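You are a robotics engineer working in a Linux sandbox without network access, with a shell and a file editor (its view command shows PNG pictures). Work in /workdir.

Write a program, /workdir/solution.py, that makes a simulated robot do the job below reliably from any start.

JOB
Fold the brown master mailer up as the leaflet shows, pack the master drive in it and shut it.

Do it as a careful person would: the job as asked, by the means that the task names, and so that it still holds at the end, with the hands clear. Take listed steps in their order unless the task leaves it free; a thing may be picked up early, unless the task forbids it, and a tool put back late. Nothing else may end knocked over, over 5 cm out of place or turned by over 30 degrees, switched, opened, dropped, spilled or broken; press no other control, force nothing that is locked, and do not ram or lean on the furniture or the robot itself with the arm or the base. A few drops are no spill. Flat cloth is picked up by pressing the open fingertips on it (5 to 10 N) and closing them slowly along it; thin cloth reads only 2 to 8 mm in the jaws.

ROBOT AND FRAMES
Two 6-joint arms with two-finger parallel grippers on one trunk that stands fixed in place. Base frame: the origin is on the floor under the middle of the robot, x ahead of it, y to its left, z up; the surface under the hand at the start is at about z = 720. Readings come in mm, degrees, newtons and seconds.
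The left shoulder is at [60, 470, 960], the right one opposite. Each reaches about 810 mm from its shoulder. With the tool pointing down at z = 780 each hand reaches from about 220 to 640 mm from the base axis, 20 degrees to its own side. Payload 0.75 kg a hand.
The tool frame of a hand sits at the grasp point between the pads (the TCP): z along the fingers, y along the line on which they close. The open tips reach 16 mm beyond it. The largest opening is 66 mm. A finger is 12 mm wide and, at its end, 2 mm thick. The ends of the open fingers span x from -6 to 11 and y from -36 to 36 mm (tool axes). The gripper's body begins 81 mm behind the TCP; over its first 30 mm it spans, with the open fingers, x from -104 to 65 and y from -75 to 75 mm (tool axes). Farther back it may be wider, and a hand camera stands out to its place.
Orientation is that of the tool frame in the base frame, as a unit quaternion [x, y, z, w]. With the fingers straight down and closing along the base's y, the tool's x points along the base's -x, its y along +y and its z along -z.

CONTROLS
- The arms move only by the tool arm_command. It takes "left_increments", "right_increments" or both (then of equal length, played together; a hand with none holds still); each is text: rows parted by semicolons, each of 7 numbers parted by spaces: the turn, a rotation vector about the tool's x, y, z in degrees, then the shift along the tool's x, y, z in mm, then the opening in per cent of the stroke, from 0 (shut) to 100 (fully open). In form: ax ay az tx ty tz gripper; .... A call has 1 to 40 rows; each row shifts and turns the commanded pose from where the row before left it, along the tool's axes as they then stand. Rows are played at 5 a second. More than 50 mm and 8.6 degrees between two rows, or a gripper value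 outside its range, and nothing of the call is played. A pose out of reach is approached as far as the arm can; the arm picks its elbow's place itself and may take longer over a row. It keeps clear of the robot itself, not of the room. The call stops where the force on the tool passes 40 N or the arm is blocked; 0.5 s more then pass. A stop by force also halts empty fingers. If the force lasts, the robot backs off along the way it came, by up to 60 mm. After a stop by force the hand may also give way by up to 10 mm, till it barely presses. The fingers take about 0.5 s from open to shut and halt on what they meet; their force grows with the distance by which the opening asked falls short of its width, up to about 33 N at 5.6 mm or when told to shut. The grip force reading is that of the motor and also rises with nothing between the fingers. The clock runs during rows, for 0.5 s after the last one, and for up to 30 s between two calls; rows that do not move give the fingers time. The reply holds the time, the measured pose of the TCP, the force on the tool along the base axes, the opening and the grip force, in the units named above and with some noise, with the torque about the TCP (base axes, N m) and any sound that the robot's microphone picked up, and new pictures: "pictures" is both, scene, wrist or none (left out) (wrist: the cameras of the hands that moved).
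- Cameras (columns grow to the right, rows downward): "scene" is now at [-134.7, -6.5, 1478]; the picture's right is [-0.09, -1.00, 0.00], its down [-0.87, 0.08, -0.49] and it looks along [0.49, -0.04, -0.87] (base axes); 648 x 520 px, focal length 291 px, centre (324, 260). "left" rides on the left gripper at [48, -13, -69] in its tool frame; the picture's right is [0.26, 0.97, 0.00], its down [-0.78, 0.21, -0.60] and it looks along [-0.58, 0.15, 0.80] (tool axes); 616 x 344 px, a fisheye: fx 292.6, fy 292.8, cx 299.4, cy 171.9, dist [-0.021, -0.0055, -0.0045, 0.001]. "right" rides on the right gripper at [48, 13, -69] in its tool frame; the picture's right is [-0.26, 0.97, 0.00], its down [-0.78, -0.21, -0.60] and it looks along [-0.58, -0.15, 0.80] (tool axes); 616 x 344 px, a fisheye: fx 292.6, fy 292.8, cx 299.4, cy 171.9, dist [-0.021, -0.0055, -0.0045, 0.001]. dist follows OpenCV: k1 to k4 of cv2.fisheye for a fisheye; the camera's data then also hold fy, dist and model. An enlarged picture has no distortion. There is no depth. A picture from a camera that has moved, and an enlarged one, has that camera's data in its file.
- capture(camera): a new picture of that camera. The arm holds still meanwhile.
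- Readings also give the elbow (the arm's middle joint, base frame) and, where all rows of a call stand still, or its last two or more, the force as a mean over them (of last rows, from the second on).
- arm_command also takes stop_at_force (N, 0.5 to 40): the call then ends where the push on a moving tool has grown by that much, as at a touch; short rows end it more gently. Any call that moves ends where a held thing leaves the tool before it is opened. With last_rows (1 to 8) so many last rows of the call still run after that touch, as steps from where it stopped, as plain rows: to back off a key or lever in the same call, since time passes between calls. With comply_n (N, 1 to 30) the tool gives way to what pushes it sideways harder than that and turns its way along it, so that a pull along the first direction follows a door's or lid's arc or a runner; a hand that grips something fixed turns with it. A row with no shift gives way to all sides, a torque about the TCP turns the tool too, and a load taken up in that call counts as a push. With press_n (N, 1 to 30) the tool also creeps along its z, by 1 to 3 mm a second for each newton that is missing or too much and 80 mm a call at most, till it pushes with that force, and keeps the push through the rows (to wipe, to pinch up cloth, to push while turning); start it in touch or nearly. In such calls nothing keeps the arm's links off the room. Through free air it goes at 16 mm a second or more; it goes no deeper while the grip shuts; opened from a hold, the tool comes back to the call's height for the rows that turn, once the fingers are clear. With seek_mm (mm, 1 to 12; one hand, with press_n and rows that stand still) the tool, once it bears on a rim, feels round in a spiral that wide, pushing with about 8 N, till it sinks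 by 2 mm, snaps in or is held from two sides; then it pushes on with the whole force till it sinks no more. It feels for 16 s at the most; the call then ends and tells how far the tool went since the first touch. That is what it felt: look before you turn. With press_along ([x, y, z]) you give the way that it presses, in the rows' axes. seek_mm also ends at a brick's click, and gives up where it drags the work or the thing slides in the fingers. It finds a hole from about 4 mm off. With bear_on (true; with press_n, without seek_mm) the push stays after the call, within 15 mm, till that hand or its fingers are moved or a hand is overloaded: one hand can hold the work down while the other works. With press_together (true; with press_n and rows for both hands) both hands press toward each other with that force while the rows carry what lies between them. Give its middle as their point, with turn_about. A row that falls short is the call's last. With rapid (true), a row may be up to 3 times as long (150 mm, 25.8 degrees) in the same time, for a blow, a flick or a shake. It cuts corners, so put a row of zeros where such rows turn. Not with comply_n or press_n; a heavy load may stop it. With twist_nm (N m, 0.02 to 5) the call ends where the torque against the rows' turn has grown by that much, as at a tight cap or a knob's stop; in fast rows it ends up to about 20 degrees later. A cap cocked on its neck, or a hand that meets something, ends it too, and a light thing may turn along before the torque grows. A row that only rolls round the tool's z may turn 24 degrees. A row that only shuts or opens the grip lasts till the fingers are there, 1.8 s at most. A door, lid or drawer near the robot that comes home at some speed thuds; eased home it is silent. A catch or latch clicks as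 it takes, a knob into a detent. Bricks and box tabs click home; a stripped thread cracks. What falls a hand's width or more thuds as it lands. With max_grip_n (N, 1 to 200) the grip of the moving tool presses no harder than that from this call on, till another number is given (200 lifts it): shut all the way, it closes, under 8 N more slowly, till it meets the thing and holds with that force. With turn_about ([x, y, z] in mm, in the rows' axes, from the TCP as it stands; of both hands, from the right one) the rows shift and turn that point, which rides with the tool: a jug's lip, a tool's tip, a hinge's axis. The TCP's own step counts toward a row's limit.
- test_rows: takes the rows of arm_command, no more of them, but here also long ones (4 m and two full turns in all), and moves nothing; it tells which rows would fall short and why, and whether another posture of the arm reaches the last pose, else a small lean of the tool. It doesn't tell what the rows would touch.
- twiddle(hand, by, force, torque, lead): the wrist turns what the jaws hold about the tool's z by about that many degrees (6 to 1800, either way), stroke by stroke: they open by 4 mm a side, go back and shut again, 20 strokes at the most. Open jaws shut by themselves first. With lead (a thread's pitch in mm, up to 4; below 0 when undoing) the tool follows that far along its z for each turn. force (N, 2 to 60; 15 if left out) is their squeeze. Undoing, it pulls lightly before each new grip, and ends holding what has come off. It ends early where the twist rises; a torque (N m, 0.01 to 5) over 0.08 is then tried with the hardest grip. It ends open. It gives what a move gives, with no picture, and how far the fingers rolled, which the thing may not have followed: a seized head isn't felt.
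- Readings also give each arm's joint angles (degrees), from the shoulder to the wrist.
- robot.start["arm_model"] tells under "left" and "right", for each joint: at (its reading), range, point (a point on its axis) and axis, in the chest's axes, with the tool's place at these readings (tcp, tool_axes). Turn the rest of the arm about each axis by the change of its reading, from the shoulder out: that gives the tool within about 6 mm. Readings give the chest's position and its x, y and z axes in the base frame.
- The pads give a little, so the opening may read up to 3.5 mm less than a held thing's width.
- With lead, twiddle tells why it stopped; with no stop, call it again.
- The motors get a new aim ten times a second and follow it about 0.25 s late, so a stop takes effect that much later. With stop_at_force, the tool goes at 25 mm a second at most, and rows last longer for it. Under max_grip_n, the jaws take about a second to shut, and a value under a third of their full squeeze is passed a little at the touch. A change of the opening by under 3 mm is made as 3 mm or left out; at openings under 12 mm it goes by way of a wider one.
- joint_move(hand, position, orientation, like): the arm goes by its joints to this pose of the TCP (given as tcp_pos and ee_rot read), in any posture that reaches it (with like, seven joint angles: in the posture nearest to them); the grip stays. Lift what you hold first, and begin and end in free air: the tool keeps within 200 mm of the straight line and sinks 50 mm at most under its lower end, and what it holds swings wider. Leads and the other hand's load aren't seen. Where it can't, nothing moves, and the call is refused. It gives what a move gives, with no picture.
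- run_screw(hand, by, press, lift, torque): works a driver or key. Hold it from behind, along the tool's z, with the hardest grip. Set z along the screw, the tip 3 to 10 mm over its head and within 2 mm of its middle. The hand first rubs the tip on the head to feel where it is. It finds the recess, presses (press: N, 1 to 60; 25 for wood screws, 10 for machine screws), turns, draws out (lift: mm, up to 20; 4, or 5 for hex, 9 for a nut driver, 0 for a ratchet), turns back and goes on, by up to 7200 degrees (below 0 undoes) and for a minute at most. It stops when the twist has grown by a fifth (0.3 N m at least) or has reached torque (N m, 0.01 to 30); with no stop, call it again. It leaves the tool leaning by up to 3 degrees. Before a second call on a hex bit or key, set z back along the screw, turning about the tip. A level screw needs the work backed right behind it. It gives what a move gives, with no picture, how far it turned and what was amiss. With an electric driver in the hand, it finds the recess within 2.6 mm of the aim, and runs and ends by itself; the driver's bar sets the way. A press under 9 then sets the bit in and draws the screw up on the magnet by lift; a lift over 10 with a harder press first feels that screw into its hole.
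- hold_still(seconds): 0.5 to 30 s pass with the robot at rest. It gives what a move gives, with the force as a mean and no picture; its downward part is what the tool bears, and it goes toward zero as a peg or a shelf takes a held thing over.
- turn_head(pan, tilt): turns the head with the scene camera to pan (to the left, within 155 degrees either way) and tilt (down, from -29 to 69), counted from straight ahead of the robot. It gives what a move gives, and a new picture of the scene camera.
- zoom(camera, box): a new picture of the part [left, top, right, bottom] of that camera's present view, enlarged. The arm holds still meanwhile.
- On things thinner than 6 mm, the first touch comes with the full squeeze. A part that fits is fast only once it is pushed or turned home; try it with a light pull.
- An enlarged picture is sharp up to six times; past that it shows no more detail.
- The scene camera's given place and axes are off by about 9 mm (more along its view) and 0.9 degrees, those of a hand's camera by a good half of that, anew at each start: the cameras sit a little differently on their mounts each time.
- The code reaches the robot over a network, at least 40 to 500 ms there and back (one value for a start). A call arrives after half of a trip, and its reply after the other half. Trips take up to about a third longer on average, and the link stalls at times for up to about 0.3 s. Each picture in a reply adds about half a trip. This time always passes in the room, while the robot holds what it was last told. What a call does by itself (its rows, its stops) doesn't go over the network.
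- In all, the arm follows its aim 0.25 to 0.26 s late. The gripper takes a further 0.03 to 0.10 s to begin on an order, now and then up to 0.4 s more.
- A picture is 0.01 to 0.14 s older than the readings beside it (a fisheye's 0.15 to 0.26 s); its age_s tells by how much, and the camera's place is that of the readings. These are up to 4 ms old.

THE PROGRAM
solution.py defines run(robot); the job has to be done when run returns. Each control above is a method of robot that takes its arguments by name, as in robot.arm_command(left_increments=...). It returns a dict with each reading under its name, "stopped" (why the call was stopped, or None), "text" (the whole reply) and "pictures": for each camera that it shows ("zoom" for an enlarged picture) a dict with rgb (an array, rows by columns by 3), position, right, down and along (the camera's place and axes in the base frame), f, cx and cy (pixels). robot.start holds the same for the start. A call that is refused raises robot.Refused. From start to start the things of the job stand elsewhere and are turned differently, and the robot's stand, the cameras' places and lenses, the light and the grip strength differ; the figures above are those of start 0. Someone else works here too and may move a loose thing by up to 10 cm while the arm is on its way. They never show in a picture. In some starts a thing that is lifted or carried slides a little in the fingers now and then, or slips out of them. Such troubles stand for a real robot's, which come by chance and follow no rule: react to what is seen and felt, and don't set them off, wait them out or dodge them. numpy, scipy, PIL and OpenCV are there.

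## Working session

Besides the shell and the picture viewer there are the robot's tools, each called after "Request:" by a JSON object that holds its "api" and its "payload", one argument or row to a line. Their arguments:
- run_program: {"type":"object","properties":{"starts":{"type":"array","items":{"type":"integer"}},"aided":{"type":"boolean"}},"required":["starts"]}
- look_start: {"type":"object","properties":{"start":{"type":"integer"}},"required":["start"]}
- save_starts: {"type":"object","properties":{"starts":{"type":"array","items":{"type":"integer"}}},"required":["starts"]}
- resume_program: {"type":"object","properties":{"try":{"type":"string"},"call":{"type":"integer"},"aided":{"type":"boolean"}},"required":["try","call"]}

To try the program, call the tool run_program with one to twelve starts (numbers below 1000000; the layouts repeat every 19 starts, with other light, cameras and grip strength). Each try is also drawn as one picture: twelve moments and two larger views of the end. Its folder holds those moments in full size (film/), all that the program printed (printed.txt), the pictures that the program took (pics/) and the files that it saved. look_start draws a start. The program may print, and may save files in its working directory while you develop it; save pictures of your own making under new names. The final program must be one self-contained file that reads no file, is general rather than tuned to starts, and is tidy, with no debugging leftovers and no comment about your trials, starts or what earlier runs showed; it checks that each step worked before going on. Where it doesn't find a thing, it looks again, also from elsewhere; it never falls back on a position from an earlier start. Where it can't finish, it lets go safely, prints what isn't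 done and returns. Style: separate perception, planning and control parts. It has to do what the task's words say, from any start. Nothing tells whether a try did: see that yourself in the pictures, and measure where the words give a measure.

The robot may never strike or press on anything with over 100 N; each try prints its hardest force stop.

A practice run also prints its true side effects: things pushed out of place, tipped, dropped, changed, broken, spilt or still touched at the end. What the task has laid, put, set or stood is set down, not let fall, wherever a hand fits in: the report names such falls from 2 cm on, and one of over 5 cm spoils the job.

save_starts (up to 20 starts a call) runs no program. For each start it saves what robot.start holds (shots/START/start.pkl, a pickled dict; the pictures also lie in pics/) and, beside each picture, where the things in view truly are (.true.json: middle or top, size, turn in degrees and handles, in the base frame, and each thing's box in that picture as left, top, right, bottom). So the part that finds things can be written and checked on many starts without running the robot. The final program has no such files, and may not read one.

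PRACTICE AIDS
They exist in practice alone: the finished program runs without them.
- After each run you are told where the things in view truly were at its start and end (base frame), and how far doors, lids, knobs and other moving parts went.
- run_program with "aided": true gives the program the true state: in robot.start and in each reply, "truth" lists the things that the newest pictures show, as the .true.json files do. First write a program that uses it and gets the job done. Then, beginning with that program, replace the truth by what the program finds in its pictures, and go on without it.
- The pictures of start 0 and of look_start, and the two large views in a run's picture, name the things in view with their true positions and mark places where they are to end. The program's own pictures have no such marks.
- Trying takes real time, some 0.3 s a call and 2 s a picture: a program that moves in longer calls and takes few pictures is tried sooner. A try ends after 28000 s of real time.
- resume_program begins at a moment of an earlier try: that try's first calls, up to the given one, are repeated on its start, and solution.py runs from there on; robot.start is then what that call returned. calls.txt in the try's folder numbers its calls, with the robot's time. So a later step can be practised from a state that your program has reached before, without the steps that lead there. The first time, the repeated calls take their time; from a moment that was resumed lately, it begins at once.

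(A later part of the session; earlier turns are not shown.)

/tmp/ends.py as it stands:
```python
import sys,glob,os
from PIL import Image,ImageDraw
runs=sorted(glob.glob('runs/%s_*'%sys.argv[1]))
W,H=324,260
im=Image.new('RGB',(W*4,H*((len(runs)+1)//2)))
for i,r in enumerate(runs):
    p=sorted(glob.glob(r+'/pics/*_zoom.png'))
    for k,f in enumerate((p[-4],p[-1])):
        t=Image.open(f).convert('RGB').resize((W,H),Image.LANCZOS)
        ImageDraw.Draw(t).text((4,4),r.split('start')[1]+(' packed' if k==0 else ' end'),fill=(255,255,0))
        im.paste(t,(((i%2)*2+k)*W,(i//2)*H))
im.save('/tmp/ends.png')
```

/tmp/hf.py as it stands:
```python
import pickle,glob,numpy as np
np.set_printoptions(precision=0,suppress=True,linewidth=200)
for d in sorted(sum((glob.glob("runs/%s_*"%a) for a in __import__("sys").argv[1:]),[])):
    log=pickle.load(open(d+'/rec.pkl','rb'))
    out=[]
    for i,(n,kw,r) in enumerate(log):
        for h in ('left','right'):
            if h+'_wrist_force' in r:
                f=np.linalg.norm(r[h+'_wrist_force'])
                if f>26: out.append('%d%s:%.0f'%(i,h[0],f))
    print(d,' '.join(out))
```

Request:
{"api": "resume_program", "payload": {
  "try": "059_start3012",
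  "call": 97,
  "aided": true
}}

```text
start 3012: the program ran to its end; ended at 244 s after 9 calls; force stops 0; side effects: none; picture: runs/065_start3012/film.png
truly, at the start (base frame, mm): brown master mailer middle [304.0, 232.0, 721.0], turned -86.0 degrees; master drive middle [319.0, -111.0, 730.0], turned -27.0 degrees; brown master mailer inside top [308.0, 232.0, 723.0], turned -86.0 degrees; brown master mailer right inner wall middle [317.0, 58.0, 721.0], turned to 0.0 degrees (shut 90.0, open 0.0); brown master mailer right wall top middle [315.0, 87.0, 721.0], turned to 0.0 degrees (shut 90.0, open 0.0); brown master mailer right outer wall middle [313.0, 117.0, 721.0], turned to -0.0 degrees (shut 90.0, open 0.0); brown master mailer right front ear middle [231.0, 117.0, 721.0], turned to -0.0 degrees (shut 90.0, open 0.0); brown master mailer right back ear middle [394.0, 128.0, 721.0], turned to 0.0 degrees (shut 90.0, open 0.0); brown master mailer front wall middle [222.0, 226.0, 721.0], turned to 0.0 degrees (shut 90.0, open 0.0); brown master mailer left back ear middle [378.0, 347.0, 721.0], turned to 0.0 degrees (shut 90.0, open 0.0); brown master mailer left inner wall middle [292.0, 406.0, 721.0], turned to 0.0 degrees (shut 90.0, open 0.0); brown master mailer left wall top middle [294.0, 376.0, 721.0], turned to 0.0 degrees (shut 90.0, open 0.0); brown master mailer left outer wall middle [296.0, 347.0, 721.0], turned to -0.0 degrees (shut 90.0, open 0.0); brown master mailer right lid wing middle [476.0, 148.0, 721.0], turned to 0.0 degrees (shut 90.0, open 0.0); brown master mailer back wall middle [387.0, 238.0, 721.0], turned to -0.0 degrees (shut 90.0, open 0.0); brown master mailer left lid wing middle [463.0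, 339.0, 721.0], turned to 0.0 degrees (shut 90.0, open 0.0)
truly, at the end (base frame, mm): brown master mailer middle [389.0, 138.0, 721.0], turned -92.0 degrees; master drive middle [495.0, -122.0, 730.0], turned -91.0 degrees; brown master mailer inside top [393.0, 138.0, 723.0], turned -92.0 degrees; brown master mailer right front ear middle [305.0, 31.0, 731.0], turned to 0.6 degrees (shut 90.0, open 0.0); brown master mailer left lid wing middle [472.0, 231.0, 828.0], turned to 0.7 degrees (shut 90.0, open 0.0); brown master mailer right wall top middle [383.0, -7.0, 723.0], turned to -1.1 degrees (shut 90.0, open 0.0); brown master mailer right inner wall middle [382.0, -36.0, 722.0], turned to -1.2 degrees (shut 90.0, open 0.0); brown master mailer right outer wall middle [384.0, 23.0, 722.0], turned to 1.2 degrees (shut 90.0, open 0.0); brown master mailer left back ear middle [461.0, 244.0, 745.0], turned to -18.9 degrees (shut 90.0, open 0.0); brown master mailer right back ear middle [453.0, 27.0, 745.0], turned to -18.9 degrees (shut 90.0, open 0.0); brown master mailer left wall top middle [394.0, 283.0, 722.0], turned to 0.6 degrees (shut 90.0, open 0.0); brown master mailer left inner wall middle [395.0, 312.0, 723.0], turned to -0.0 degrees (shut 90.0, open 0.0); brown master mailer right lid wing middle [465.0, 39.0, 828.0], turned to 0.5 degrees (shut 90.0, open 0.0); brown master mailer left outer wall middle [393.0, 253.0, 722.0], turned to 0.6 degrees (shut 90.0, open 0.0); brown master mailer lid middle [468.0, 135.0, 827.0], turned to -7.3 degrees (shut 90.0, open 0.0); brown master mailer front wall middle [308.0, 141.0, 731.0], turned to 20.6 degrees (shut 90.0, open 0.0)
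truly, parts that move: brown master mailer right inner wall turns from 90 (shut) to 0 (open) degrees: 0 at the start, -4.1 to 0 on the way, -1.2 at the end; brown master mailer right wall top turns from 90 (shut) to 0 (open) degrees: 0 at the start, -5.6 to 0.6 on the way, -1.1 at the end; brown master mailer right outer wall turns from 90 (shut) to 0 (open) degrees: -0 at the start, -0.1 to 4.5 on the way, 1.2 at the end; brown master mailer right front ear turns from 90 (shut) to 0 (open) degrees: -0 at the start, -0.4 to 0.9 on the way, 0.6 at the end; brown master mailer right back ear turns from 90 (shut) to 0 (open) degrees: 0 at the start, -18.9 to 0.2 on the way, -18.9 at the end; brown master mailer front wall turns from 90 (shut) to 0 (open) degrees: 0 at the start, -0.1 to 53.2 on the way, 20.6 at the end; brown master mailer left back ear turns from 90 (shut) to 0 (open) degrees: 0 at the start, -40.4 to 0.1 on the way, -18.9 at the end; brown master mailer left inner wall turns from 90 (shut) to 0 (open) degrees: 0 at the start, 0 to 0 on the way, -0 at the end
The mailer is folded, packed and shut.
```

```bash
cd /workdir; awk '/^98 /,0' runs/065_start3012/out.txt | cut -c1-200;  sed -i 's/glob.glob(.runs\/056_\*.)+glob.glob(.runs\/059_\*.)/sum((glob.glob("runs\/%s_*"%a) for a in __import__("sys").argv[1:]),[])/' /tmp/hf.py; python3 /tmp/hf.py 065
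```

```text
98 222 hold (386 138 -91 t1) rbe=-19 |r 70 -75 21 e 2 0 -1 F -4 2 -1 o0 
99 225 hold (387 139 -91 t1) lid=-7 |r 70 -75 3 e 0 0 -0 F -5 3 -21 o0 
100 230 crease_front (350 141 -90 t54) F=53 B=80 ro=4 rt=-6 ri=-4 |l -89 -16 158 e -9 7 -4 F 5 -5 8 o2 
101 233 hold (349 141 -89 t54) 
102 236 crease_front (380 139 -92 t22) F=22 B=82 rt=-1 ri=-1 |l -90 35 127 e -6 1 -1 F 3 2 -2 o2 
103 238 crease_front (380 139 -92 t21) |l -132 31 142 e -1 0 -0 F 0 -2 2 o40 
104 242 crease_front (389 138 -92) ro=1 |r 72 -75 15 e 2 0 -3 F 4 -1 4 o0 
105 243 crease_front |r 143 -59 68 e 1 1 -2 F 4 -2 3 o0 
   see 106 sh 0.91 d(5.3 -2.1 0.3) F 18/21
## The mailer is folded, packed and shut.
runs/065_start3012 76r:27 77r:27 79r:26 100r:30 101r:29
```

```bash
cd /workdir; cat src/[a-g]_*.py > solution.py; python3 -m py_compile solution.py; awk 'length>120' solution.py; grep -nE "truth|open\(|pickle" solution.py; cp solution.py /tmp/final_v4.py; cp -r src /tmp/src_v12; wc -l solution.py; python3 -m pyflakes solution.py 2>&1 | head
```

```text
1927 solution.py
python3.13: No module named pyflakes
```

Request:
{"api": "run_program", "payload": {
  "starts": [4000,4001,4002,4003,4004,4005,4006,4007,4008,4009]
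}}

```text
start 4000: the program ran to its end; ended at 715 s after 252 calls; force stops 0; side effects: none; picture: runs/066_start4000/film.png
truly, at the start (base frame, mm): brown master mailer middle [304.0, 232.0, 721.0], turned -86.0 degrees; master drive middle [319.0, -111.0, 730.0], turned -27.0 degrees; brown master mailer inside top [308.0, 232.0, 723.0], turned -86.0 degrees; brown master mailer left inner wall middle [292.0, 406.0, 721.0], turned to 0.0 degrees (shut 90.0, open 0.0); brown master mailer left wall top middle [294.0, 376.0, 721.0], turned to 0.0 degrees (shut 90.0, open 0.0); brown master mailer left outer wall middle [296.0, 347.0, 721.0], turned to -0.0 degrees (shut 90.0, open 0.0); brown master mailer right inner wall middle [317.0, 58.0, 721.0], turned to 0.0 degrees (shut 90.0, open 0.0); brown master mailer left back ear middle [378.0, 347.0, 721.0], turned to 0.0 degrees (shut 90.0, open 0.0); brown master mailer right wall top middle [315.0, 87.0, 721.0], turned to 0.0 degrees (shut 90.0, open 0.0); brown master mailer left front ear middle [215.0, 335.0, 721.0], turned to -0.0 degrees (shut 90.0, open 0.0); brown master mailer right outer wall middle [313.0, 117.0, 721.0], turned to -0.0 degrees (shut 90.0, open 0.0); brown master mailer right front ear middle [231.0, 117.0, 721.0], turned to -0.0 degrees (shut 90.0, open 0.0); brown master mailer left lid wing middle [463.0, 339.0, 721.0], turned to 0.0 degrees (shut 90.0, open 0.0); brown master mailer right back ear middle [394.0, 128.0, 721.0], turned to 0.0 degrees (shut 90.0, open 0.0); brown master mailer back wall middle [387.0, 238.0, 721.0], turned to -0.0 degrees (shut 90.0, open 0.0); brown master mailer front wall middle [222.0, 226.0, 721.0], turned to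 0.0 degrees (shut 90.0, open 0.0)
truly, at the end (base frame, mm): brown master mailer middle [358.0, 55.0, 721.0], turned -90.0 degrees; master drive middle [358.0, 47.0, 733.0], turned -90.0 degrees; brown master mailer inside top [362.0, 55.0, 723.0], turned -90.0 degrees; microphone grille middle [270.0, -245.0, 753.0], turned -90.0 degrees; microphone capsule middle [360.0, -245.0, 745.0], turned -90.0 degrees; microphone sleeve middle [450.0, -245.0, 768.0], turned -90.0 degrees; valve microphone chassis middle [380.0, -385.0, 796.0], turned -90.0 degrees; brown master mailer left wall top middle [358.0, 140.0, 775.0], turned to 80.4 degrees (shut 90.0, open 0.0); brown master mailer left outer wall middle [358.0, 143.0, 748.0], turned to 89.5 degrees (shut 90.0, open 0.0); brown master mailer left front ear middle [326.0, 140.0, 747.0], turned to 89.5 degrees (shut 90.0, open 0.0); brown master mailer left inner wall middle [358.0, 136.0, 750.0], turned to 98.7 degrees (shut 90.0, open 0.0); brown master mailer left lid wing middle [358.0, 128.0, 753.0], turned to 99.6 degrees (shut 90.0, open 0.0); brown master mailer left back ear middle [389.0, 140.0, 746.0], turned to 89.5 degrees (shut 90.0, open 0.0); brown master mailer right wall top middle [357.0, -31.0, 775.0], turned to 80.9 degrees (shut 90.0, open 0.0); brown master mailer right outer wall middle [357.0, -34.0, 748.0], turned to 89.5 degrees (shut 90.0, open 0.0); brown master mailer right front ear middle [325.0, -30.0, 747.0], turned to 89.5 degrees (shut 90.0, open 0.0)
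truly, parts that move: brown master mailer left inner wall turns from 90 (shut) to 0 (open) degrees: 0 at the start, 0 to 111.1 on the way, 98.7 at the end; brown master mailer left wall top turns from 90 (shut) to 0 (open) degrees: 0 at the start, 0 to 99.5 on the way, 80.4 at the end; brown master mailer left outer wall turns from 90 (shut) to 0 (open) degrees: -0 at the start, -0.1 to 90.5 on the way, 89.5 at the end; brown master mailer right inner wall turns from 90 (shut) to 0 (open) degrees: 0 at the start, -3.3 to 99.9 on the way, 98.2 at the end; brown master mailer left back ear turns from 90 (shut) to 0 (open) degrees: 0 at the start, -37.7 to 163.8 on the way, 89.5 at the end; brown master mailer right wall top turns from 90 (shut) to 0 (open) degrees: 0 at the start, -4.7 to 98.2 on the way, 80.9 at the end; brown master mailer left front ear turns from 90 (shut) to 0 (open) degrees: -0 at the start, -37.8 to 158.7 on the way, 89.5 at the end; brown master mailer right outer wall turns from 90 (shut) to 0 (open) degrees: -0 at the start, -0.1 to 90.5 on the way, 89.5 at the end
The mailer is folded, packed and shut.

start 4001: the program ran to its end; ended at 579 s after 240 calls; force stops 0; side effects: none; picture: runs/066_start4001/film.png
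truly, at the start (base frame, mm): brown master mailer middle [286.0, 143.0, 721.0], turned -82.0 degrees; master drive middle [261.0, -158.0, 730.0], turned -126.0 degrees; brown master mailer inside top [290.0, 144.0, 723.0], turned -82.0 degrees; brown master mailer right inner wall middle [310.0, -29.0, 721.0], turned to 0.0 degrees (shut 90.0, open 0.0); brown master mailer right wall top middle [306.0, 0.0, 721.0], turned to 0.0 degrees (shut 90.0, open 0.0); brown master mailer right outer wall middle [302.0, 29.0, 721.0], turned to -0.0 degrees (shut 90.0, open 0.0); brown master mailer right back ear middle [382.0, 46.0, 721.0], turned to 0.0 degrees (shut 90.0, open 0.0); brown master mailer right front ear middle [220.0, 23.0, 721.0], turned to -0.0 degrees (shut 90.0, open 0.0); brown master mailer right lid wing middle [463.0, 71.0, 721.0], turned to 0.0 degrees (shut 90.0, open 0.0); brown master mailer left back ear middle [351.0, 263.0, 721.0], turned to 0.0 degrees (shut 90.0, open 0.0); brown master mailer back wall middle [368.0, 155.0, 721.0], turned to -0.0 degrees (shut 90.0, open 0.0); brown master mailer left outer wall middle [270.0, 257.0, 721.0], turned to -0.0 degrees (shut 90.0, open 0.0); brown master mailer left lid wing middle [436.0, 261.0, 721.0], turned to 0.0 degrees (shut 90.0, open 0.0); brown master mailer left wall top middle [266.0, 286.0, 721.0], turned to 0.0 degrees (shut 90.0, open 0.0); brown master mailer front wall middle [204.0, 131.0, 721.0], turned to 0.0 degrees (shut 90.0, open 0.0); brown master mailer lid middle [449.0, 166.0, 721.0], turned to -0.0 degrees (shut 90.0, open 0.0)
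truly, at the end (base frame, mm): brown master mailer middle [355.0, 38.0, 721.0], turned -86.0 degrees; master drive middle [357.0, 38.0, 733.0], turned -87.0 degrees; brown master mailer inside top [359.0, 38.0, 723.0], turned -86.0 degrees; microphone grille middle [270.0, -295.0, 753.0], turned -90.0 degrees; microphone capsule middle [360.0, -295.0, 745.0], turned -90.0 degrees; microphone sleeve middle [450.0, -295.0, 768.0], turned -90.0 degrees; brown master mailer left wall top middle [349.0, 123.0, 775.0], turned to 83.2 degrees (shut 90.0, open 0.0); valve microphone chassis middle [380.0, -435.0, 796.0], turned -90.0 degrees; brown master mailer right wall top middle [360.0, -47.0, 775.0], turned to 83.2 degrees (shut 90.0, open 0.0); brown master mailer left outer wall middle [349.0, 126.0, 748.0], turned to 89.5 degrees (shut 90.0, open 0.0); brown master mailer left front ear middle [317.0, 121.0, 747.0], turned to 89.5 degrees (shut 90.0, open 0.0); brown master mailer left inner wall middle [349.0, 119.0, 749.0], turned to 96.0 degrees (shut 90.0, open 0.0); brown master mailer left lid wing middle [350.0, 111.0, 753.0], turned to 102.0 degrees (shut 90.0, open 0.0); brown master mailer left back ear middle [380.0, 125.0, 746.0], turned to 89.5 degrees (shut 90.0, open 0.0); brown master mailer right front ear middle [328.0, -49.0, 747.0], turned to 89.5 degrees (shut 90.0, open 0.0); brown master mailer right outer wall middle [361.0, -50.0, 748.0], turned to 89.5 degrees (shut 90.0, open 0.0)
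truly, parts that move: brown master mailer right inner wall turns from 90 (shut) to 0 (open) degrees: 0 at the start, -4.6 to 97.1 on the way, 95.9 at the end; brown master mailer right wall top turns from 90 (shut) to 0 (open) degrees: 0 at the start, -6.4 to 99.2 on the way, 83.2 at the end; brown master mailer right outer wall turns from 90 (shut) to 0 (open) degrees: -0 at the start, -0.1 to 90.6 on the way, 89.5 at the end; brown master mailer right back ear turns from 90 (shut) to 0 (open) degrees: 0 at the start, -17.8 to 166.5 on the way, 89.5 at the end; brown master mailer right front ear turns from 90 (shut) to 0 (open) degrees: -0 at the start, -18.3 to 172 on the way, 89.5 at the end; brown master mailer right lid wing turns from 90 (shut) to 0 (open) degrees: 0 at the start, -0.5 to 172 on the way, 102 at the end; brown master mailer left back ear turns from 90 (shut) to 0 (open) degrees: 0 at the start, -38.5 to 161.5 on the way, 89.5 at the end; brown master mailer back wall turns from 90 (shut) to 0 (open) degrees: -0 at the start, -0.1 to 92.4 on the way, 90.9 at the end
The mailer is folded, packed and shut.

start 4002: the program ran to its end; ended at 602 s after 228 calls; force stops 0; side effects: none; picture: runs/066_start4002/film.png
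truly, at the start (base frame, mm): brown master mailer middle [315.0, 104.0, 721.0], turned -88.0 degrees; master drive middle [510.0, -174.0, 730.0], turned -57.0 degrees; brown master mailer inside top [319.0, 104.0, 723.0], turned -88.0 degrees; brown master mailer right inner wall middle [322.0, -70.0, 721.0], turned to 0.0 degrees (shut 90.0, open 0.0); brown master mailer left back ear middle [392.0, 217.0, 721.0], turned to 0.0 degrees (shut 90.0, open 0.0); brown master mailer right wall top middle [321.0, -41.0, 721.0], turned to 0.0 degrees (shut 90.0, open 0.0); brown master mailer left lid wing middle [477.0, 207.0, 721.0], turned to 0.0 degrees (shut 90.0, open 0.0); brown master mailer right outer wall middle [320.0, -11.0, 721.0], turned to -0.0 degrees (shut 90.0, open 0.0); brown master mailer left wall top middle [309.0, 249.0, 721.0], turned to 0.0 degrees (shut 90.0, open 0.0); brown master mailer left outer wall middle [310.0, 219.0, 721.0], turned to -0.0 degrees (shut 90.0, open 0.0); brown master mailer right back ear middle [401.0, -2.0, 721.0], turned to 0.0 degrees (shut 90.0, open 0.0); brown master mailer left inner wall middle [308.0, 278.0, 721.0], turned to 0.0 degrees (shut 90.0, open 0.0); brown master mailer right front ear middle [238.0, -9.0, 721.0], turned to -0.0 degrees (shut 90.0, open 0.0); brown master mailer back wall middle [398.0, 107.0, 721.0], turned to -0.0 degrees (shut 90.0, open 0.0); brown master mailer lid middle [479.0, 110.0, 721.0], turned to -0.0 degrees (shut 90.0, open 0.0); brown master mailer right lid wing middle [484.0, 14.0, 721.0], turned to 0.0 degrees (shut 90.0, open 0.0)
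truly, at the end (base frame, mm): brown master mailer middle [351.0, 50.0, 721.0], turned -88.0 degrees; master drive middle [350.0, 45.0, 733.0], turned -87.0 degrees; brown master mailer inside top [355.0, 51.0, 723.0], turned -88.0 degrees; microphone grille middle [270.0, -345.0, 753.0], turned -90.0 degrees; microphone capsule middle [360.0, -345.0, 745.0], turned -90.0 degrees; microphone sleeve middle [450.0, -345.0, 768.0], turned -90.0 degrees; brown master mailer left wall top middle [348.0, 136.0, 775.0], turned to 80.0 degrees (shut 90.0, open 0.0); brown master mailer left outer wall middle [348.0, 139.0, 748.0], turned to 89.6 degrees (shut 90.0, open 0.0); brown master mailer left front ear middle [316.0, 134.0, 747.0], turned to 89.5 degrees (shut 90.0, open 0.0); brown master mailer left inner wall middle [348.0, 132.0, 750.0], turned to 99.1 degrees (shut 90.0, open 0.0); brown master mailer left lid wing middle [349.0, 124.0, 753.0], turned to 99.4 degrees (shut 90.0, open 0.0); brown master mailer left back ear middle [379.0, 137.0, 746.0], turned to 89.5 degrees (shut 90.0, open 0.0); brown master mailer right wall top middle [355.0, -35.0, 775.0], turned to 81.0 degrees (shut 90.0, open 0.0); valve microphone chassis middle [380.0, -485.0, 796.0], turned -90.0 degrees; brown master mailer right front ear middle [323.0, -36.0, 747.0], turned to 89.5 degrees (shut 90.0, open 0.0); brown master mailer right outer wall middle [355.0, -38.0, 748.0], turned to 89.5 degrees (shut 90.0, open 0.0)
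truly, parts that move: brown master mailer right inner wall turns from 90 (shut) to 0 (open) degrees: 0 at the start, -5.6 to 106.6 on the way, 98.2 at the end; brown master mailer left back ear turns from 90 (shut) to 0 (open) degrees: 0 at the start, -43.8 to 162.2 on the way, 89.5 at the end; brown master mailer right wall top turns from 90 (shut) to 0 (open) degrees: 0 at the start, -7.6 to 98.6 on the way, 81 at the end; brown master mailer left lid wing turns from 90 (shut) to 0 (open) degrees: 0 at the start, -34 to 172 on the way, 99.4 at the end; brown master mailer right outer wall turns from 90 (shut) to 0 (open) degrees: -0 at the start, -0.2 to 90.5 on the way, 89.5 at the end; brown master mailer left wall top turns from 90 (shut) to 0 (open) degrees: 0 at the start, 0 to 99.4 on the way, 80 at the end; brown master mailer left outer wall turns from 90 (shut) to 0 (open) degrees: -0 at the start, -0 to 90.6 on the way, 89.6 at the end; brown master mailer right back ear turns from 90 (shut) to 0 (open) degrees: 0 at the start, -20.6 to 166.2 on the way, 89.5 at the end
The mailer is folded, packed and shut.

start 4003: the program ran to its end; ended at 650 s after 242 calls; force stops 0; side effects: none; picture: runs/066_start4003/film.png
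truly, at the start (base frame, mm): brown master mailer middle [279.0, 140.0, 721.0], turned -82.0 degrees; master drive middle [510.0, -91.0, 730.0], turned -94.0 degrees; brown master mailer inside top [283.0, 141.0, 723.0], turned -82.0 degrees; brown master mailer right inner wall middle [304.0, -32.0, 721.0], turned to 0.0 degrees (shut 90.0, open 0.0); brown master mailer left back ear middle [345.0, 260.0, 721.0], turned to 0.0 degrees (shut 90.0, open 0.0); brown master mailer left lid wing middle [430.0, 259.0, 721.0], turned to 0.0 degrees (shut 90.0, open 0.0); brown master mailer right wall top middle [300.0, -3.0, 721.0], turned to 0.0 degrees (shut 90.0, open 0.0); brown master mailer right outer wall middle [295.0, 26.0, 721.0], turned to -0.0 degrees (shut 90.0, open 0.0); brown master mailer right back ear middle [375.0, 43.0, 721.0], turned to 0.0 degrees (shut 90.0, open 0.0); brown master mailer left inner wall middle [255.0, 313.0, 721.0], turned to 0.0 degrees (shut 90.0, open 0.0); brown master mailer left wall top middle [259.0, 284.0, 721.0], turned to 0.0 degrees (shut 90.0, open 0.0); brown master mailer left outer wall middle [263.0, 254.0, 721.0], turned to -0.0 degrees (shut 90.0, open 0.0); brown master mailer right front ear middle [214.0, 20.0, 721.0], turned to -0.0 degrees (shut 90.0, open 0.0); brown master mailer lid middle [442.0, 163.0, 721.0], turned to -0.0 degrees (shut 90.0, open 0.0); brown master mailer back wall middle [361.0, 152.0, 721.0], turned to -0.0 degrees (shut 90.0, open 0.0); brown master mailer right lid wing middle [457.0, 68.0, 721.0], turned to 0.0 degrees (shut 90.0, open 0.0)
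truly, at the end (base frame, mm): brown master mailer middle [356.0, 48.0, 721.0], turned -84.0 degrees; master drive middle [358.0, 44.0, 733.0], turned -85.0 degrees; brown master mailer inside top [360.0, 48.0, 723.0], turned -84.0 degrees; microphone grille middle [270.0, -345.0, 753.0], turned -90.0 degrees; microphone capsule middle [360.0, -345.0, 745.0], turned -90.0 degrees; microphone sleeve middle [450.0, -345.0, 768.0], turned -90.0 degrees; brown master mailer left wall top middle [348.0, 132.0, 775.0], turned to 79.9 degrees (shut 90.0, open 0.0); brown master mailer left outer wall middle [347.0, 136.0, 748.0], turned to 89.6 degrees (shut 90.0, open 0.0); brown master mailer left front ear middle [316.0, 129.0, 747.0], turned to 89.5 degrees (shut 90.0, open 0.0); brown master mailer left inner wall middle [348.0, 129.0, 750.0], turned to 99.2 degrees (shut 90.0, open 0.0); brown master mailer left lid wing middle [349.0, 121.0, 753.0], turned to 99.2 degrees (shut 90.0, open 0.0); brown master mailer left back ear middle [379.0, 135.0, 746.0], turned to 89.5 degrees (shut 90.0, open 0.0); brown master mailer right wall top middle [364.0, -37.0, 775.0], turned to 81.8 degrees (shut 90.0, open 0.0); brown master mailer right front ear middle [332.0, -40.0, 747.0], turned to 89.5 degrees (shut 90.0, open 0.0); brown master mailer right outer wall middle [364.0, -40.0, 748.0], turned to 89.5 degrees (shut 90.0, open 0.0); valve microphone chassis middle [380.0, -485.0, 796.0], turned -90.0 degrees
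truly, parts that move: brown master mailer right inner wall turns from 90 (shut) to 0 (open) degrees: 0 at the start, -3.5 to 109.5 on the way, 97.3 at the end; brown master mailer left back ear turns from 90 (shut) to 0 (open) degrees: 0 at the start, -39.8 to 163.3 on the way, 89.5 at the end; brown master mailer left lid wing turns from 90 (shut) to 0 (open) degrees: 0 at the start, -35.2 to 172 on the way, 99.2 at the end; brown master mailer right wall top turns from 90 (shut) to 0 (open) degrees: 0 at the start, -4.8 to 98.6 on the way, 81.8 at the end; brown master mailer right outer wall turns from 90 (shut) to 0 (open) degrees: -0 at the start, -0.1 to 90.5 on the way, 89.5 at the end; brown master mailer right back ear turns from 90 (shut) to 0 (open) degrees: 0 at the start, -18.8 to 160.1 on the way, 89.5 at the end; brown master mailer left inner wall turns from 90 (shut) to 0 (open) degrees: 0 at the start, 0 to 100.2 on the way, 99.2 at the end; brown master mailer left wall top turns from 90 (shut) to 0 (open) degrees: 0 at the start, 0 to 98.8 on the way, 79.9 at the end
The mailer is folded, packed and shut.

start 4004: the program ran to its end; ended at 646 s after 242 calls; force stops 0; side effects: none; picture: runs/066_start4004/film.png
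truly, at the start (base frame, mm): brown master mailer middle [320.0, -19.0, 721.0], turned -83.0 degrees; master drive middle [305.0, -287.0, 730.0], turned -85.0 degrees; brown master mailer inside top [324.0, -19.0, 723.0], turned -83.0 degrees; brown master mailer right inner wall middle [340.0, -192.0, 721.0], turned to 0.0 degrees (shut 90.0, open 0.0); brown master mailer right wall top middle [337.0, -163.0, 721.0], turned to 0.0 degrees (shut 90.0, open 0.0); microphone grille middle [270.0, -445.0, 753.0], turned -90.0 degrees; microphone sleeve middle [450.0, -445.0, 768.0], turned -90.0 degrees; brown master mailer right outer wall middle [333.0, -133.0, 721.0], turned to -0.0 degrees (shut 90.0, open 0.0); microphone capsule middle [360.0, -445.0, 745.0], turned -90.0 degrees; brown master mailer right front ear middle [252.0, -138.0, 721.0], turned to -0.0 degrees (shut 90.0, open 0.0); brown master mailer right back ear middle [414.0, -119.0, 721.0], turned to 0.0 degrees (shut 90.0, open 0.0); brown master mailer left outer wall middle [307.0, 95.0, 721.0], turned to -0.0 degrees (shut 90.0, open 0.0); brown master mailer left back ear middle [388.0, 99.0, 721.0], turned to 0.0 degrees (shut 90.0, open 0.0); brown master mailer left wall top middle [303.0, 125.0, 721.0], turned to 0.0 degrees (shut 90.0, open 0.0); brown master mailer left inner wall middle [300.0, 154.0, 721.0], turned to 0.0 degrees (shut 90.0, open 0.0); brown master mailer back wall middle [403.0, -10.0, 721.0], turned to -0.0 degrees (shut 90.0, open 0.0)
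truly, at the end (base frame, mm): brown master mailer middle [357.0, 50.0, 721.0], turned -84.0 degrees; master drive middle [361.0, 49.0, 733.0], turned -84.0 degrees; brown master mailer inside top [361.0, 51.0, 723.0], turned -84.0 degrees; brown master mailer left wall top middle [348.0, 135.0, 775.0], turned to 79.9 degrees (shut 90.0, open 0.0); microphone grille middle [270.0, -445.0, 753.0], turned -90.0 degrees; brown master mailer left outer wall middle [347.0, 138.0, 748.0], turned to 89.6 degrees (shut 90.0, open 0.0); brown master mailer left front ear middle [316.0, 132.0, 747.0], turned to 89.5 degrees (shut 90.0, open 0.0); brown master mailer left inner wall middle [348.0, 131.0, 750.0], turned to 99.2 degrees (shut 90.0, open 0.0); microphone capsule middle [360.0, -445.0, 745.0], turned -90.0 degrees; brown master mailer left lid wing middle [349.0, 123.0, 753.0], turned to 102.2 degrees (shut 90.0, open 0.0); brown master mailer left back ear middle [379.0, 138.0, 746.0], turned to 89.5 degrees (shut 90.0, open 0.0); microphone sleeve middle [450.0, -445.0, 768.0], turned -90.0 degrees; brown master mailer right wall top middle [366.0, -34.0, 775.0], turned to 82.2 degrees (shut 90.0, open 0.0); brown master mailer right front ear middle [334.0, -38.0, 747.0], turned to 89.5 degrees (shut 90.0, open 0.0); brown master mailer right outer wall middle [366.0, -38.0, 748.0], turned to 89.5 degrees (shut 90.0, open 0.0); brown master mailer right inner wall middle [365.0, -31.0, 749.0], turned to 97.0 degrees (shut 90.0, open 0.0)
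truly, parts that move: brown master mailer right inner wall turns from 90 (shut) to 0 (open) degrees: 0 at the start, -5 to 98.6 on the way, 97 at the end; brown master mailer right wall top turns from 90 (shut) to 0 (open) degrees: 0 at the start, -6.7 to 99.2 on the way, 82.2 at the end; brown master mailer right outer wall turns from 90 (shut) to 0 (open) degrees: -0 at the start, -0.1 to 90.5 on the way, 89.5 at the end; brown master mailer right front ear turns from 90 (shut) to 0 (open) degrees: -0 at the start, -25.3 to 172 on the way, 89.5 at the end; brown master mailer right back ear turns from 90 (shut) to 0 (open) degrees: 0 at the start, -18.1 to 161.3 on the way, 89.5 at the end; brown master mailer left outer wall turns from 90 (shut) to 0 (open) degrees: -0 at the start, -0.1 to 90.5 on the way, 89.6 at the end; brown master mailer left back ear turns from 90 (shut) to 0 (open) degrees: 0 at the start, -38.3 to 160.4 on the way, 89.5 at the end; brown master mailer left wall top turns from 90 (shut) to 0 (open) degrees: 0 at the start, 0 to 99.6 on the way, 79.9 at the end
The mailer is folded, packed and shut.

start 4005: the program ran to its end; ended at 686 s after 248 calls; force stops 0; side effects: none; picture: runs/066_start4005/film.png
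truly, at the start (base frame, mm): brown master mailer middle [290.0, 245.0, 721.0], turned -53.0 degrees; master drive middle [440.0, 25.0, 730.0], turned 52.0 degrees; brown master mailer inside top [293.0, 247.0, 723.0], turned -53.0 degrees; brown master mailer right front ear middle [290.0, 108.0, 721.0], turned to -0.0 degrees (shut 90.0, open 0.0); brown master mailer left lid wing middle [365.0, 421.0, 721.0], turned to 0.0 degrees (shut 90.0, open 0.0); brown master mailer right inner wall middle [394.0, 105.0, 721.0], turned to 0.0 degrees (shut 90.0, open 0.0); brown master mailer left back ear middle [290.0, 382.0, 721.0], turned to 0.0 degrees (shut 90.0, open 0.0); brown master mailer right wall top middle [377.0, 129.0, 721.0], turned to 0.0 degrees (shut 90.0, open 0.0); brown master mailer right outer wall middle [359.0, 153.0, 721.0], turned to -0.0 degrees (shut 90.0, open 0.0); brown master mailer left wall top middle [204.0, 361.0, 721.0], turned to 0.0 degrees (shut 90.0, open 0.0); brown master mailer left inner wall middle [186.0, 385.0, 721.0], turned to 0.0 degrees (shut 90.0, open 0.0); brown master mailer left outer wall middle [221.0, 337.0, 721.0], turned to -0.0 degrees (shut 90.0, open 0.0); brown master mailer lid middle [422.0, 343.0, 721.0], turned to -0.0 degrees (shut 90.0, open 0.0); brown master mailer front wall middle [224.0, 195.0, 721.0], turned to 0.0 degrees (shut 90.0, open 0.0); brown master mailer back wall middle [357.0, 294.0, 721.0], turned to -0.0 degrees (shut 90.0, open 0.0); brown master mailer tuck flap middle [484.0, 389.0, 721.0], turned to -0.0 degrees (shut 90.0, open 0.0)
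truly, at the end (base frame, mm): brown master mailer middle [360.0, 55.0, 721.0], turned -83.0 degrees; master drive middle [364.0, 52.0, 733.0], turned 96.0 degrees; brown master mailer inside top [364.0, 56.0, 723.0], turned -83.0 degrees; microphone sleeve middle [400.0, -245.0, 768.0], turned -90.0 degrees; microphone grille middle [220.0, -245.0, 753.0], turned -90.0 degrees; microphone capsule middle [310.0, -245.0, 745.0], turned -90.0 degrees; valve microphone chassis middle [330.0, -385.0, 796.0], turned -90.0 degrees; brown master mailer left wall top middle [350.0, 140.0, 775.0], turned to 79.3 degrees (shut 90.0, open 0.0); brown master mailer left outer wall middle [350.0, 143.0, 748.0], turned to 89.6 degrees (shut 90.0, open 0.0); brown master mailer left front ear middle [318.0, 136.0, 747.0], turned to 89.5 degrees (shut 90.0, open 0.0); brown master mailer left inner wall middle [350.0, 136.0, 750.0], turned to 99.8 degrees (shut 90.0, open 0.0); brown master mailer left lid wing middle [352.0, 128.0, 753.0], turned to 102.2 degrees (shut 90.0, open 0.0); brown master mailer left back ear middle [381.0, 143.0, 746.0], turned to 89.5 degrees (shut 90.0, open 0.0); brown master mailer right wall top middle [369.0, -29.0, 775.0], turned to 80.7 degrees (shut 90.0, open 0.0); brown master mailer right front ear middle [338.0, -33.0, 747.0], turned to 89.5 degrees (shut 90.0, open 0.0); brown master mailer right outer wall middle [370.0, -33.0, 748.0], turned to 89.5 degrees (shut 90.0, open 0.0)
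truly, parts that move: brown master mailer right front ear turns from 90 (shut) to 0 (open) degrees: -0 at the start, -18.2 to 172 on the way, 89.5 at the end; brown master mailer left lid wing turns from 90 (shut) to 0 (open) degrees: 0 at the start, -34.2 to 172 on the way, 102.2 at the end; brown master mailer right inner wall turns from 90 (shut) to 0 (open) degrees: 0 at the start, -3.4 to 99.9 on the way, 98.4 at the end; brown master mailer left back ear turns from 90 (shut) to 0 (open) degrees: 0 at the start, -40.7 to 162.4 on the way, 89.5 at the end; brown master mailer right wall top turns from 90 (shut) to 0 (open) degrees: 0 at the start, -5 to 98.9 on the way, 80.7 at the end; brown master mailer right outer wall turns from 90 (shut) to 0 (open) degrees: -0 at the start, -0 to 90.6 on the way, 89.5 at the end; brown master mailer left wall top turns from 90 (shut) to 0 (open) degrees: 0 at the start, 0 to 99.4 on the way, 79.3 at the end; brown master mailer left inner wall turns from 90 (shut) to 0 (open) degrees: 0 at the start, 0 to 111 on the way, 99.8 at the end
The mailer is folded, packed and shut.

start 4006: the program ran to its end; ended at 638 s after 267 calls; force stops 0; side effects: none; picture: runs/066_start4006/film.png
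truly, at the start (base frame, mm): brown master mailer middle [307.0, 159.0, 721.0], turned -63.0 degrees; master drive middle [294.0, -136.0, 730.0], turned -26.0 degrees; brown master mailer inside top [311.0, 161.0, 723.0], turned -63.0 degrees; brown master mailer right inner wall middle [387.0, 5.0, 721.0], turned to 0.0 degrees (shut 90.0, open 0.0); brown master mailer right wall top middle [373.0, 31.0, 721.0], turned to 0.0 degrees (shut 90.0, open 0.0); brown master mailer right front ear middle [285.0, 25.0, 721.0], turned to -0.0 degrees (shut 90.0, open 0.0); brown master mailer right outer wall middle [360.0, 57.0, 721.0], turned to -0.0 degrees (shut 90.0, open 0.0); brown master mailer left back ear middle [330.0, 294.0, 721.0], turned to 0.0 degrees (shut 90.0, open 0.0); brown master mailer left lid wing middle [410.0, 321.0, 721.0], turned to 0.0 degrees (shut 90.0, open 0.0); brown master mailer back wall middle [381.0, 197.0, 721.0], turned to -0.0 degrees (shut 90.0, open 0.0); brown master mailer right back ear middle [430.0, 99.0, 721.0], turned to 0.0 degrees (shut 90.0, open 0.0); brown master mailer lid middle [453.0, 235.0, 721.0], turned to -0.0 degrees (shut 90.0, open 0.0); brown master mailer left outer wall middle [254.0, 262.0, 721.0], turned to -0.0 degrees (shut 90.0, open 0.0); microphone sleeve middle [400.0, -295.0, 768.0], turned -90.0 degrees; brown master mailer left wall top middle [241.0, 288.0, 721.0], turned to 0.0 degrees (shut 90.0, open 0.0); brown master mailer front wall middle [234.0, 122.0, 721.0], turned to 0.0 degrees (shut 90.0, open 0.0)
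truly, at the end (base frame, mm): brown master mailer middle [360.0, 54.0, 721.0], turned -84.0 degrees; master drive middle [364.0, 48.0, 733.0], turned -84.0 degrees; brown master mailer inside top [364.0, 54.0, 723.0], turned -84.0 degrees; microphone sleeve middle [400.0, -295.0, 768.0], turned -90.0 degrees; microphone grille middle [220.0, -295.0, 753.0], turned -90.0 degrees; microphone capsule middle [310.0, -295.0, 745.0], turned -90.0 degrees; brown master mailer left wall top middle [350.0, 139.0, 775.0], turned to 79.4 degrees (shut 90.0, open 0.0); valve microphone chassis middle [330.0, -435.0, 796.0], turned -90.0 degrees; brown master mailer left outer wall middle [350.0, 142.0, 748.0], turned to 89.6 degrees (shut 90.0, open 0.0); brown master mailer left front ear middle [318.0, 135.0, 747.0], turned to 89.5 degrees (shut 90.0, open 0.0); brown master mailer left inner wall middle [351.0, 135.0, 750.0], turned to 99.7 degrees (shut 90.0, open 0.0); brown master mailer left lid wing middle [352.0, 126.0, 753.0], turned to 102.2 degrees (shut 90.0, open 0.0); brown master mailer left back ear middle [381.0, 142.0, 746.0], turned to 89.5 degrees (shut 90.0, open 0.0); brown master mailer right wall top middle [369.0, -31.0, 775.0], turned to 80.9 degrees (shut 90.0, open 0.0); brown master mailer right front ear middle [338.0, -34.0, 747.0], turned to 89.5 degrees (shut 90.0, open 0.0); brown master mailer right outer wall middle [370.0, -34.0, 748.0], turned to 89.5 degrees (shut 90.0, open 0.0)
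truly, parts that move: brown master mailer right inner wall turns from 90 (shut) to 0 (open) degrees: 0 at the start, -4.3 to 99.9 on the way, 98.2 at the end; brown master mailer right wall top turns from 90 (shut) to 0 (open) degrees: 0 at the start, -6 to 98.5 on the way, 80.9 at the end; brown master mailer right front ear turns from 90 (shut) to 0 (open) degrees: -0 at the start, -26.6 to 172 on the way, 89.5 at the end; brown master mailer right outer wall turns from 90 (shut) to 0 (open) degrees: -0 at the start, -0.1 to 90.5 on the way, 89.5 at the end; brown master mailer left back ear turns from 90 (shut) to 0 (open) degrees: 0 at the start, -48.3 to 162.6 on the way, 89.5 at the end; brown master mailer left lid wing turns from 90 (shut) to 0 (open) degrees: 0 at the start, -32.4 to 172 on the way, 102.2 at the end; brown master mailer back wall turns from 90 (shut) to 0 (open) degrees: -0 at the start, -0.1 to 92.4 on the way, 91.1 at the end; brown master mailer right back ear turns from 90 (shut) to 0 (open) degrees: 0 at the start, -22.7 to 167.4 on the way, 89.5 at the end
packing the drive: the drive has moved
The mailer is folded, packed and shut.

start 4007: the program ran to its end; ended at 611 s after 248 calls; force stops 0; side effects: none; picture: runs/066_start4007/film.png
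truly, at the start (base frame, mm): brown master mailer middle [249.0, 205.0, 721.0], turned -124.0 degrees; master drive middle [384.0, -76.0, 730.0], turned -141.0 degrees; brown master mailer inside top [252.0, 203.0, 723.0], turned -124.0 degrees; brown master mailer right back ear middle [256.0, 68.0, 721.0], turned to 0.0 degrees (shut 90.0, open 0.0); brown master mailer right lid wing middle [333.0, 33.0, 721.0], turned to 0.0 degrees (shut 90.0, open 0.0); brown master mailer right outer wall middle [185.0, 109.0, 721.0], turned to -0.0 degrees (shut 90.0, open 0.0); brown master mailer right wall top middle [168.0, 85.0, 721.0], turned to 0.0 degrees (shut 90.0, open 0.0); brown master mailer back wall middle [318.0, 159.0, 721.0], turned to -0.0 degrees (shut 90.0, open 0.0); brown master mailer lid middle [386.0, 114.0, 721.0], turned to -0.0 degrees (shut 90.0, open 0.0); brown master mailer right inner wall middle [152.0, 60.0, 721.0], turned to 0.0 degrees (shut 90.0, open 0.0); brown master mailer tuck flap middle [450.0, 70.0, 721.0], turned to -0.0 degrees (shut 90.0, open 0.0); brown master mailer left lid wing middle [440.0, 193.0, 721.0], turned to 0.0 degrees (shut 90.0, open 0.0); brown master mailer left back ear middle [378.0, 251.0, 721.0], turned to 0.0 degrees (shut 90.0, open 0.0); brown master mailer front wall middle [180.0, 251.0, 721.0], turned to 0.0 degrees (shut 90.0, open 0.0); brown master mailer left inner wall middle [346.0, 350.0, 721.0], turned to 0.0 degrees (shut 90.0, open 0.0); brown master mailer left wall top middle [329.0, 325.0, 721.0], turned to 0.0 degrees (shut 90.0, open 0.0)
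truly, at the end (base frame, mm): brown master mailer middle [342.0, 47.0, 721.0], turned -88.0 degrees; master drive middle [348.0, 46.0, 733.0], turned -89.0 degrees; brown master mailer inside top [346.0, 47.0, 723.0], turned -88.0 degrees; microphone sleeve middle [400.0, -295.0, 768.0], turned -90.0 degrees; microphone grille middle [220.0, -295.0, 753.0], turned -90.0 degrees; microphone capsule middle [310.0, -295.0, 745.0], turned -90.0 degrees; brown master mailer left wall top middle [339.0, 132.0, 775.0], turned to 79.4 degrees (shut 90.0, open 0.0); valve microphone chassis middle [330.0, -435.0, 796.0], turned -90.0 degrees; brown master mailer left outer wall middle [339.0, 135.0, 748.0], turned to 89.6 degrees (shut 90.0, open 0.0); brown master mailer left front ear middle [307.0, 131.0, 747.0], turned to 89.5 degrees (shut 90.0, open 0.0); brown master mailer left inner wall middle [339.0, 128.0, 750.0], turned to 99.7 degrees (shut 90.0, open 0.0); brown master mailer left lid wing middle [340.0, 121.0, 753.0], turned to 99.8 degrees (shut 90.0, open 0.0); brown master mailer right wall top middle [346.0, -38.0, 775.0], turned to 80.8 degrees (shut 90.0, open 0.0); brown master mailer left back ear middle [370.0, 133.0, 746.0], turned to 89.5 degrees (shut 90.0, open 0.0); brown master mailer right front ear middle [313.0, -39.0, 747.0], turned to 89.5 degrees (shut 90.0, open 0.0); brown master mailer right outer wall middle [346.0, -42.0, 748.0], turned to 89.5 degrees (shut 90.0, open 0.0)
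truly, parts that move: brown master mailer right back ear turns from 90 (shut) to 0 (open) degrees: 0 at the start, -21.6 to 160.2 on the way, 89.5 at the end; brown master mailer right lid wing turns from 90 (shut) to 0 (open) degrees: 0 at the start, -0.2 to 172 on the way, 102.1 at the end; brown master mailer right outer wall turns from 90 (shut) to 0 (open) degrees: -0 at the start, -0 to 90.6 on the way, 89.5 at the end; brown master mailer right wall top turns from 90 (shut) to 0 (open) degrees: 0 at the start, -5.8 to 99 on the way, 80.8 at the end; brown master mailer back wall turns from 90 (shut) to 0 (open) degrees: -0 at the start, -0.1 to 152.9 on the way, 91.2 at the end; brown master mailer lid turns from 90 (shut) to 0 (open) degrees: -0 at the start, -76 to 91.2 on the way, 91.2 at the end; brown master mailer right inner wall turns from 90 (shut) to 0 (open) degrees: 0 at the start, -4.1 to 99.9 on the way, 98.3 at the end; brown master mailer tuck flap turns from 90 (shut) to 0 (open) degrees: -0 at the start, -0 to 117.1 on the way, 88.3 at the end
The mailer is folded, packed and shut.

start 4008: the program ran to its end; ended at 621 s after 250 calls; force stops 0; side effects: none; picture: runs/066_start4008/film.png
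truly, at the start (base frame, mm): brown master mailer middle [339.0, 217.0, 721.0], turned -109.0 degrees; master drive middle [331.0, -109.0, 730.0], turned -55.0 degrees; brown master mailer inside top [343.0, 215.0, 723.0], turned -109.0 degrees; brown master mailer left outer wall middle [376.0, 326.0, 721.0], turned to -0.0 degrees (shut 90.0, open 0.0); brown master mailer left wall top middle [385.0, 354.0, 721.0], turned to 0.0 degrees (shut 90.0, open 0.0); brown master mailer left inner wall middle [395.0, 382.0, 721.0], turned to 0.0 degrees (shut 90.0, open 0.0); brown master mailer left back ear middle [452.0, 294.0, 721.0], turned to 0.0 degrees (shut 90.0, open 0.0); brown master mailer left front ear middle [297.0, 346.0, 721.0], turned to -0.0 degrees (shut 90.0, open 0.0); brown master mailer back wall middle [418.0, 190.0, 721.0], turned to -0.0 degrees (shut 90.0, open 0.0); brown master mailer front wall middle [261.0, 243.0, 721.0], turned to 0.0 degrees (shut 90.0, open 0.0); brown master mailer left lid wing middle [527.0, 255.0, 721.0], turned to 0.0 degrees (shut 90.0, open 0.0); brown master mailer right inner wall middle [284.0, 51.0, 721.0], turned to 0.0 degrees (shut 90.0, open 0.0); brown master mailer right wall top middle [293.0, 79.0, 721.0], turned to 0.0 degrees (shut 90.0, open 0.0); brown master mailer lid middle [495.0, 164.0, 721.0], turned to -0.0 degrees (shut 90.0, open 0.0); brown master mailer right outer wall middle [303.0, 107.0, 721.0], turned to -0.0 degrees (shut 90.0, open 0.0); microphone grille middle [270.0, -245.0, 753.0], turned -90.0 degrees
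truly, at the end (base frame, mm): brown master mailer middle [350.0, 50.0, 721.0], turned -87.0 degrees; master drive middle [349.0, 48.0, 733.0], turned -87.0 degrees; brown master mailer inside top [354.0, 50.0, 723.0], turned -87.0 degrees; microphone grille middle [270.0, -245.0, 753.0], turned -90.0 degrees; microphone capsule middle [360.0, -245.0, 745.0], turned -90.0 degrees; microphone sleeve middle [450.0, -245.0, 768.0], turned -90.0 degrees; valve microphone chassis middle [380.0, -385.0, 796.0], turned -90.0 degrees; brown master mailer left wall top middle [345.0, 135.0, 775.0], turned to 79.2 degrees (shut 90.0, open 0.0); brown master mailer left outer wall middle [345.0, 139.0, 748.0], turned to 89.6 degrees (shut 90.0, open 0.0); brown master mailer left front ear middle [313.0, 133.0, 747.0], turned to 89.5 degrees (shut 90.0, open 0.0); brown master mailer left inner wall middle [345.0, 131.0, 750.0], turned to 99.9 degrees (shut 90.0, open 0.0); brown master mailer left lid wing middle [346.0, 124.0, 753.0], turned to 98.4 degrees (shut 90.0, open 0.0); brown master mailer right wall top middle [355.0, -35.0, 775.0], turned to 80.8 degrees (shut 90.0, open 0.0); brown master mailer left back ear middle [376.0, 137.0, 746.0], turned to 89.5 degrees (shut 90.0, open 0.0); brown master mailer right front ear middle [323.0, -37.0, 747.0], turned to 89.5 degrees (shut 90.0, open 0.0); brown master mailer right outer wall middle [355.0, -38.0, 748.0], turned to 89.5 degrees (shut 90.0, open 0.0)
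truly, parts that move: brown master mailer left outer wall turns from 90 (shut) to 0 (open) degrees: -0 at the start, -0.1 to 90.5 on the way, 89.6 at the end; brown master mailer left wall top turns from 90 (shut) to 0 (open) degrees: 0 at the start, 0 to 99.3 on the way, 79.2 at the end; brown master mailer left inner wall turns from 90 (shut) to 0 (open) degrees: 0 at the start, 0 to 111.5 on the way, 99.9 at the end; brown master mailer left back ear turns from 90 (shut) to 0 (open) degrees: 0 at the start, -42.8 to 161.7 on the way, 89.5 at the end; brown master mailer left front ear turns from 90 (shut) to 0 (open) degrees: -0 at the start, -23.1 to 164 on the way, 89.5 at the end; brown master mailer back wall turns from 90 (shut) to 0 (open) degrees: -0 at the start, -0.1 to 152 on the way, 91.4 at the end; brown master mailer front wall turns from 90 (shut) to 0 (open) degrees: 0 at the start, -0.1 to 146.4 on the way, 89.1 at the end; brown master mailer left lid wing turns from 90 (shut) to 0 (open) degrees: 0 at the start, -35.4 to 172 on the way, 98.4 at the end
The mailer is folded, packed and shut.

start 4009: the program ran to its end; ended at 600 s after 250 calls; force stops 0; side effects: none; picture: runs/066_start4009/film.png
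truly, at the start (base frame, mm): brown master mailer middle [308.0, 22.0, 721.0], turned -62.0 degrees; master drive middle [388.0, -261.0, 730.0], turned -3.0 degrees; brown master mailer inside top [311.0, 24.0, 723.0], turned -62.0 degrees; brown master mailer back wall middle [381.0, 61.0, 721.0], turned to -0.0 degrees (shut 90.0, open 0.0); microphone sleeve middle [450.0, -395.0, 768.0], turned -90.0 degrees; brown master mailer left back ear middle [328.0, 157.0, 721.0], turned to 0.0 degrees (shut 90.0, open 0.0); brown master mailer lid middle [453.0, 100.0, 721.0], turned to -0.0 degrees (shut 90.0, open 0.0); brown master mailer left outer wall middle [254.0, 123.0, 721.0], turned to -0.0 degrees (shut 90.0, open 0.0); microphone grille middle [270.0, -395.0, 753.0], turned -90.0 degrees; microphone capsule middle [360.0, -395.0, 745.0], turned -90.0 degrees; brown master mailer right back ear middle [432.0, -36.0, 721.0], turned to 0.0 degrees (shut 90.0, open 0.0); brown master mailer left lid wing middle [408.0, 185.0, 721.0], turned to 0.0 degrees (shut 90.0, open 0.0); brown master mailer left wall top middle [239.0, 149.0, 721.0], turned to 0.0 degrees (shut 90.0, open 0.0); brown master mailer front wall middle [235.0, -17.0, 721.0], turned to 0.0 degrees (shut 90.0, open 0.0); brown master mailer right outer wall middle [362.0, -79.0, 721.0], turned to -0.0 degrees (shut 90.0, open 0.0); brown master mailer right lid wing middle [499.0, 15.0, 721.0], turned to 0.0 degrees (shut 90.0, open 0.0)
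truly, at the end (base frame, mm): brown master mailer middle [355.0, 45.0, 721.0], turned -87.0 degrees; master drive middle [359.0, 43.0, 733.0], turned -87.0 degrees; brown master mailer inside top [359.0, 45.0, 723.0], turned -87.0 degrees; microphone grille middle [270.0, -395.0, 753.0], turned -90.0 degrees; microphone capsule middle [360.0, -395.0, 745.0], turned -90.0 degrees; brown master mailer left wall top middle [351.0, 130.0, 775.0], turned to 80.8 degrees (shut 90.0, open 0.0); microphone sleeve middle [450.0, -395.0, 768.0], turned -90.0 degrees; brown master mailer left outer wall middle [351.0, 133.0, 748.0], turned to 89.5 degrees (shut 90.0, open 0.0); brown master mailer left front ear middle [319.0, 128.0, 747.0], turned to 89.5 degrees (shut 90.0, open 0.0); brown master mailer left inner wall middle [352.0, 126.0, 750.0], turned to 98.3 degrees (shut 90.0, open 0.0); brown master mailer left lid wing middle [352.0, 119.0, 753.0], turned to 99.1 degrees (shut 90.0, open 0.0); brown master mailer left back ear middle [383.0, 131.0, 746.0], turned to 89.5 degrees (shut 90.0, open 0.0); brown master mailer right wall top middle [359.0, -40.0, 775.0], turned to 82.5 degrees (shut 90.0, open 0.0); brown master mailer right front ear middle [327.0, -42.0, 747.0], turned to 89.5 degrees (shut 90.0, open 0.0); brown master mailer right outer wall middle [359.0, -44.0, 748.0], turned to 89.5 degrees (shut 90.0, open 0.0); brown master mailer right inner wall middle [359.0, -37.0, 749.0], turned to 96.7 degrees (shut 90.0, open 0.0)
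truly, parts that move: brown master mailer back wall turns from 90 (shut) to 0 (open) degrees: -0 at the start, -0.1 to 92.4 on the way, 91.4 at the end; brown master mailer left back ear turns from 90 (shut) to 0 (open) degrees: 0 at the start, -43.8 to 158.9 on the way, 89.5 at the end; brown master mailer lid turns from 90 (shut) to 0 (open) degrees: -0 at the start, -74.9 to 91 on the way, 91 at the end; brown master mailer left outer wall turns from 90 (shut) to 0 (open) degrees: -0 at the start, -0.1 to 90.5 on the way, 89.5 at the end; brown master mailer right back ear turns from 90 (shut) to 0 (open) degrees: 0 at the start, -20.3 to 162.2 on the way, 89.5 at the end; brown master mailer left lid wing turns from 90 (shut) to 0 (open) degrees: 0 at the start, -35 to 172 on the way, 99.1 at the end; brown master mailer left wall top turns from 90 (shut) to 0 (open) degrees: 0 at the start, 0 to 99.5 on the way, 80.8 at the end; brown master mailer front wall turns from 90 (shut) to 0 (open) degrees: 0 at the start, -0.1 to 145.6 on the way, 89 at the end
The mailer is folded, packed and shut.
```

```bash
cd /workdir; python3 /tmp/ends.py 066
```

```text
(no output)
```

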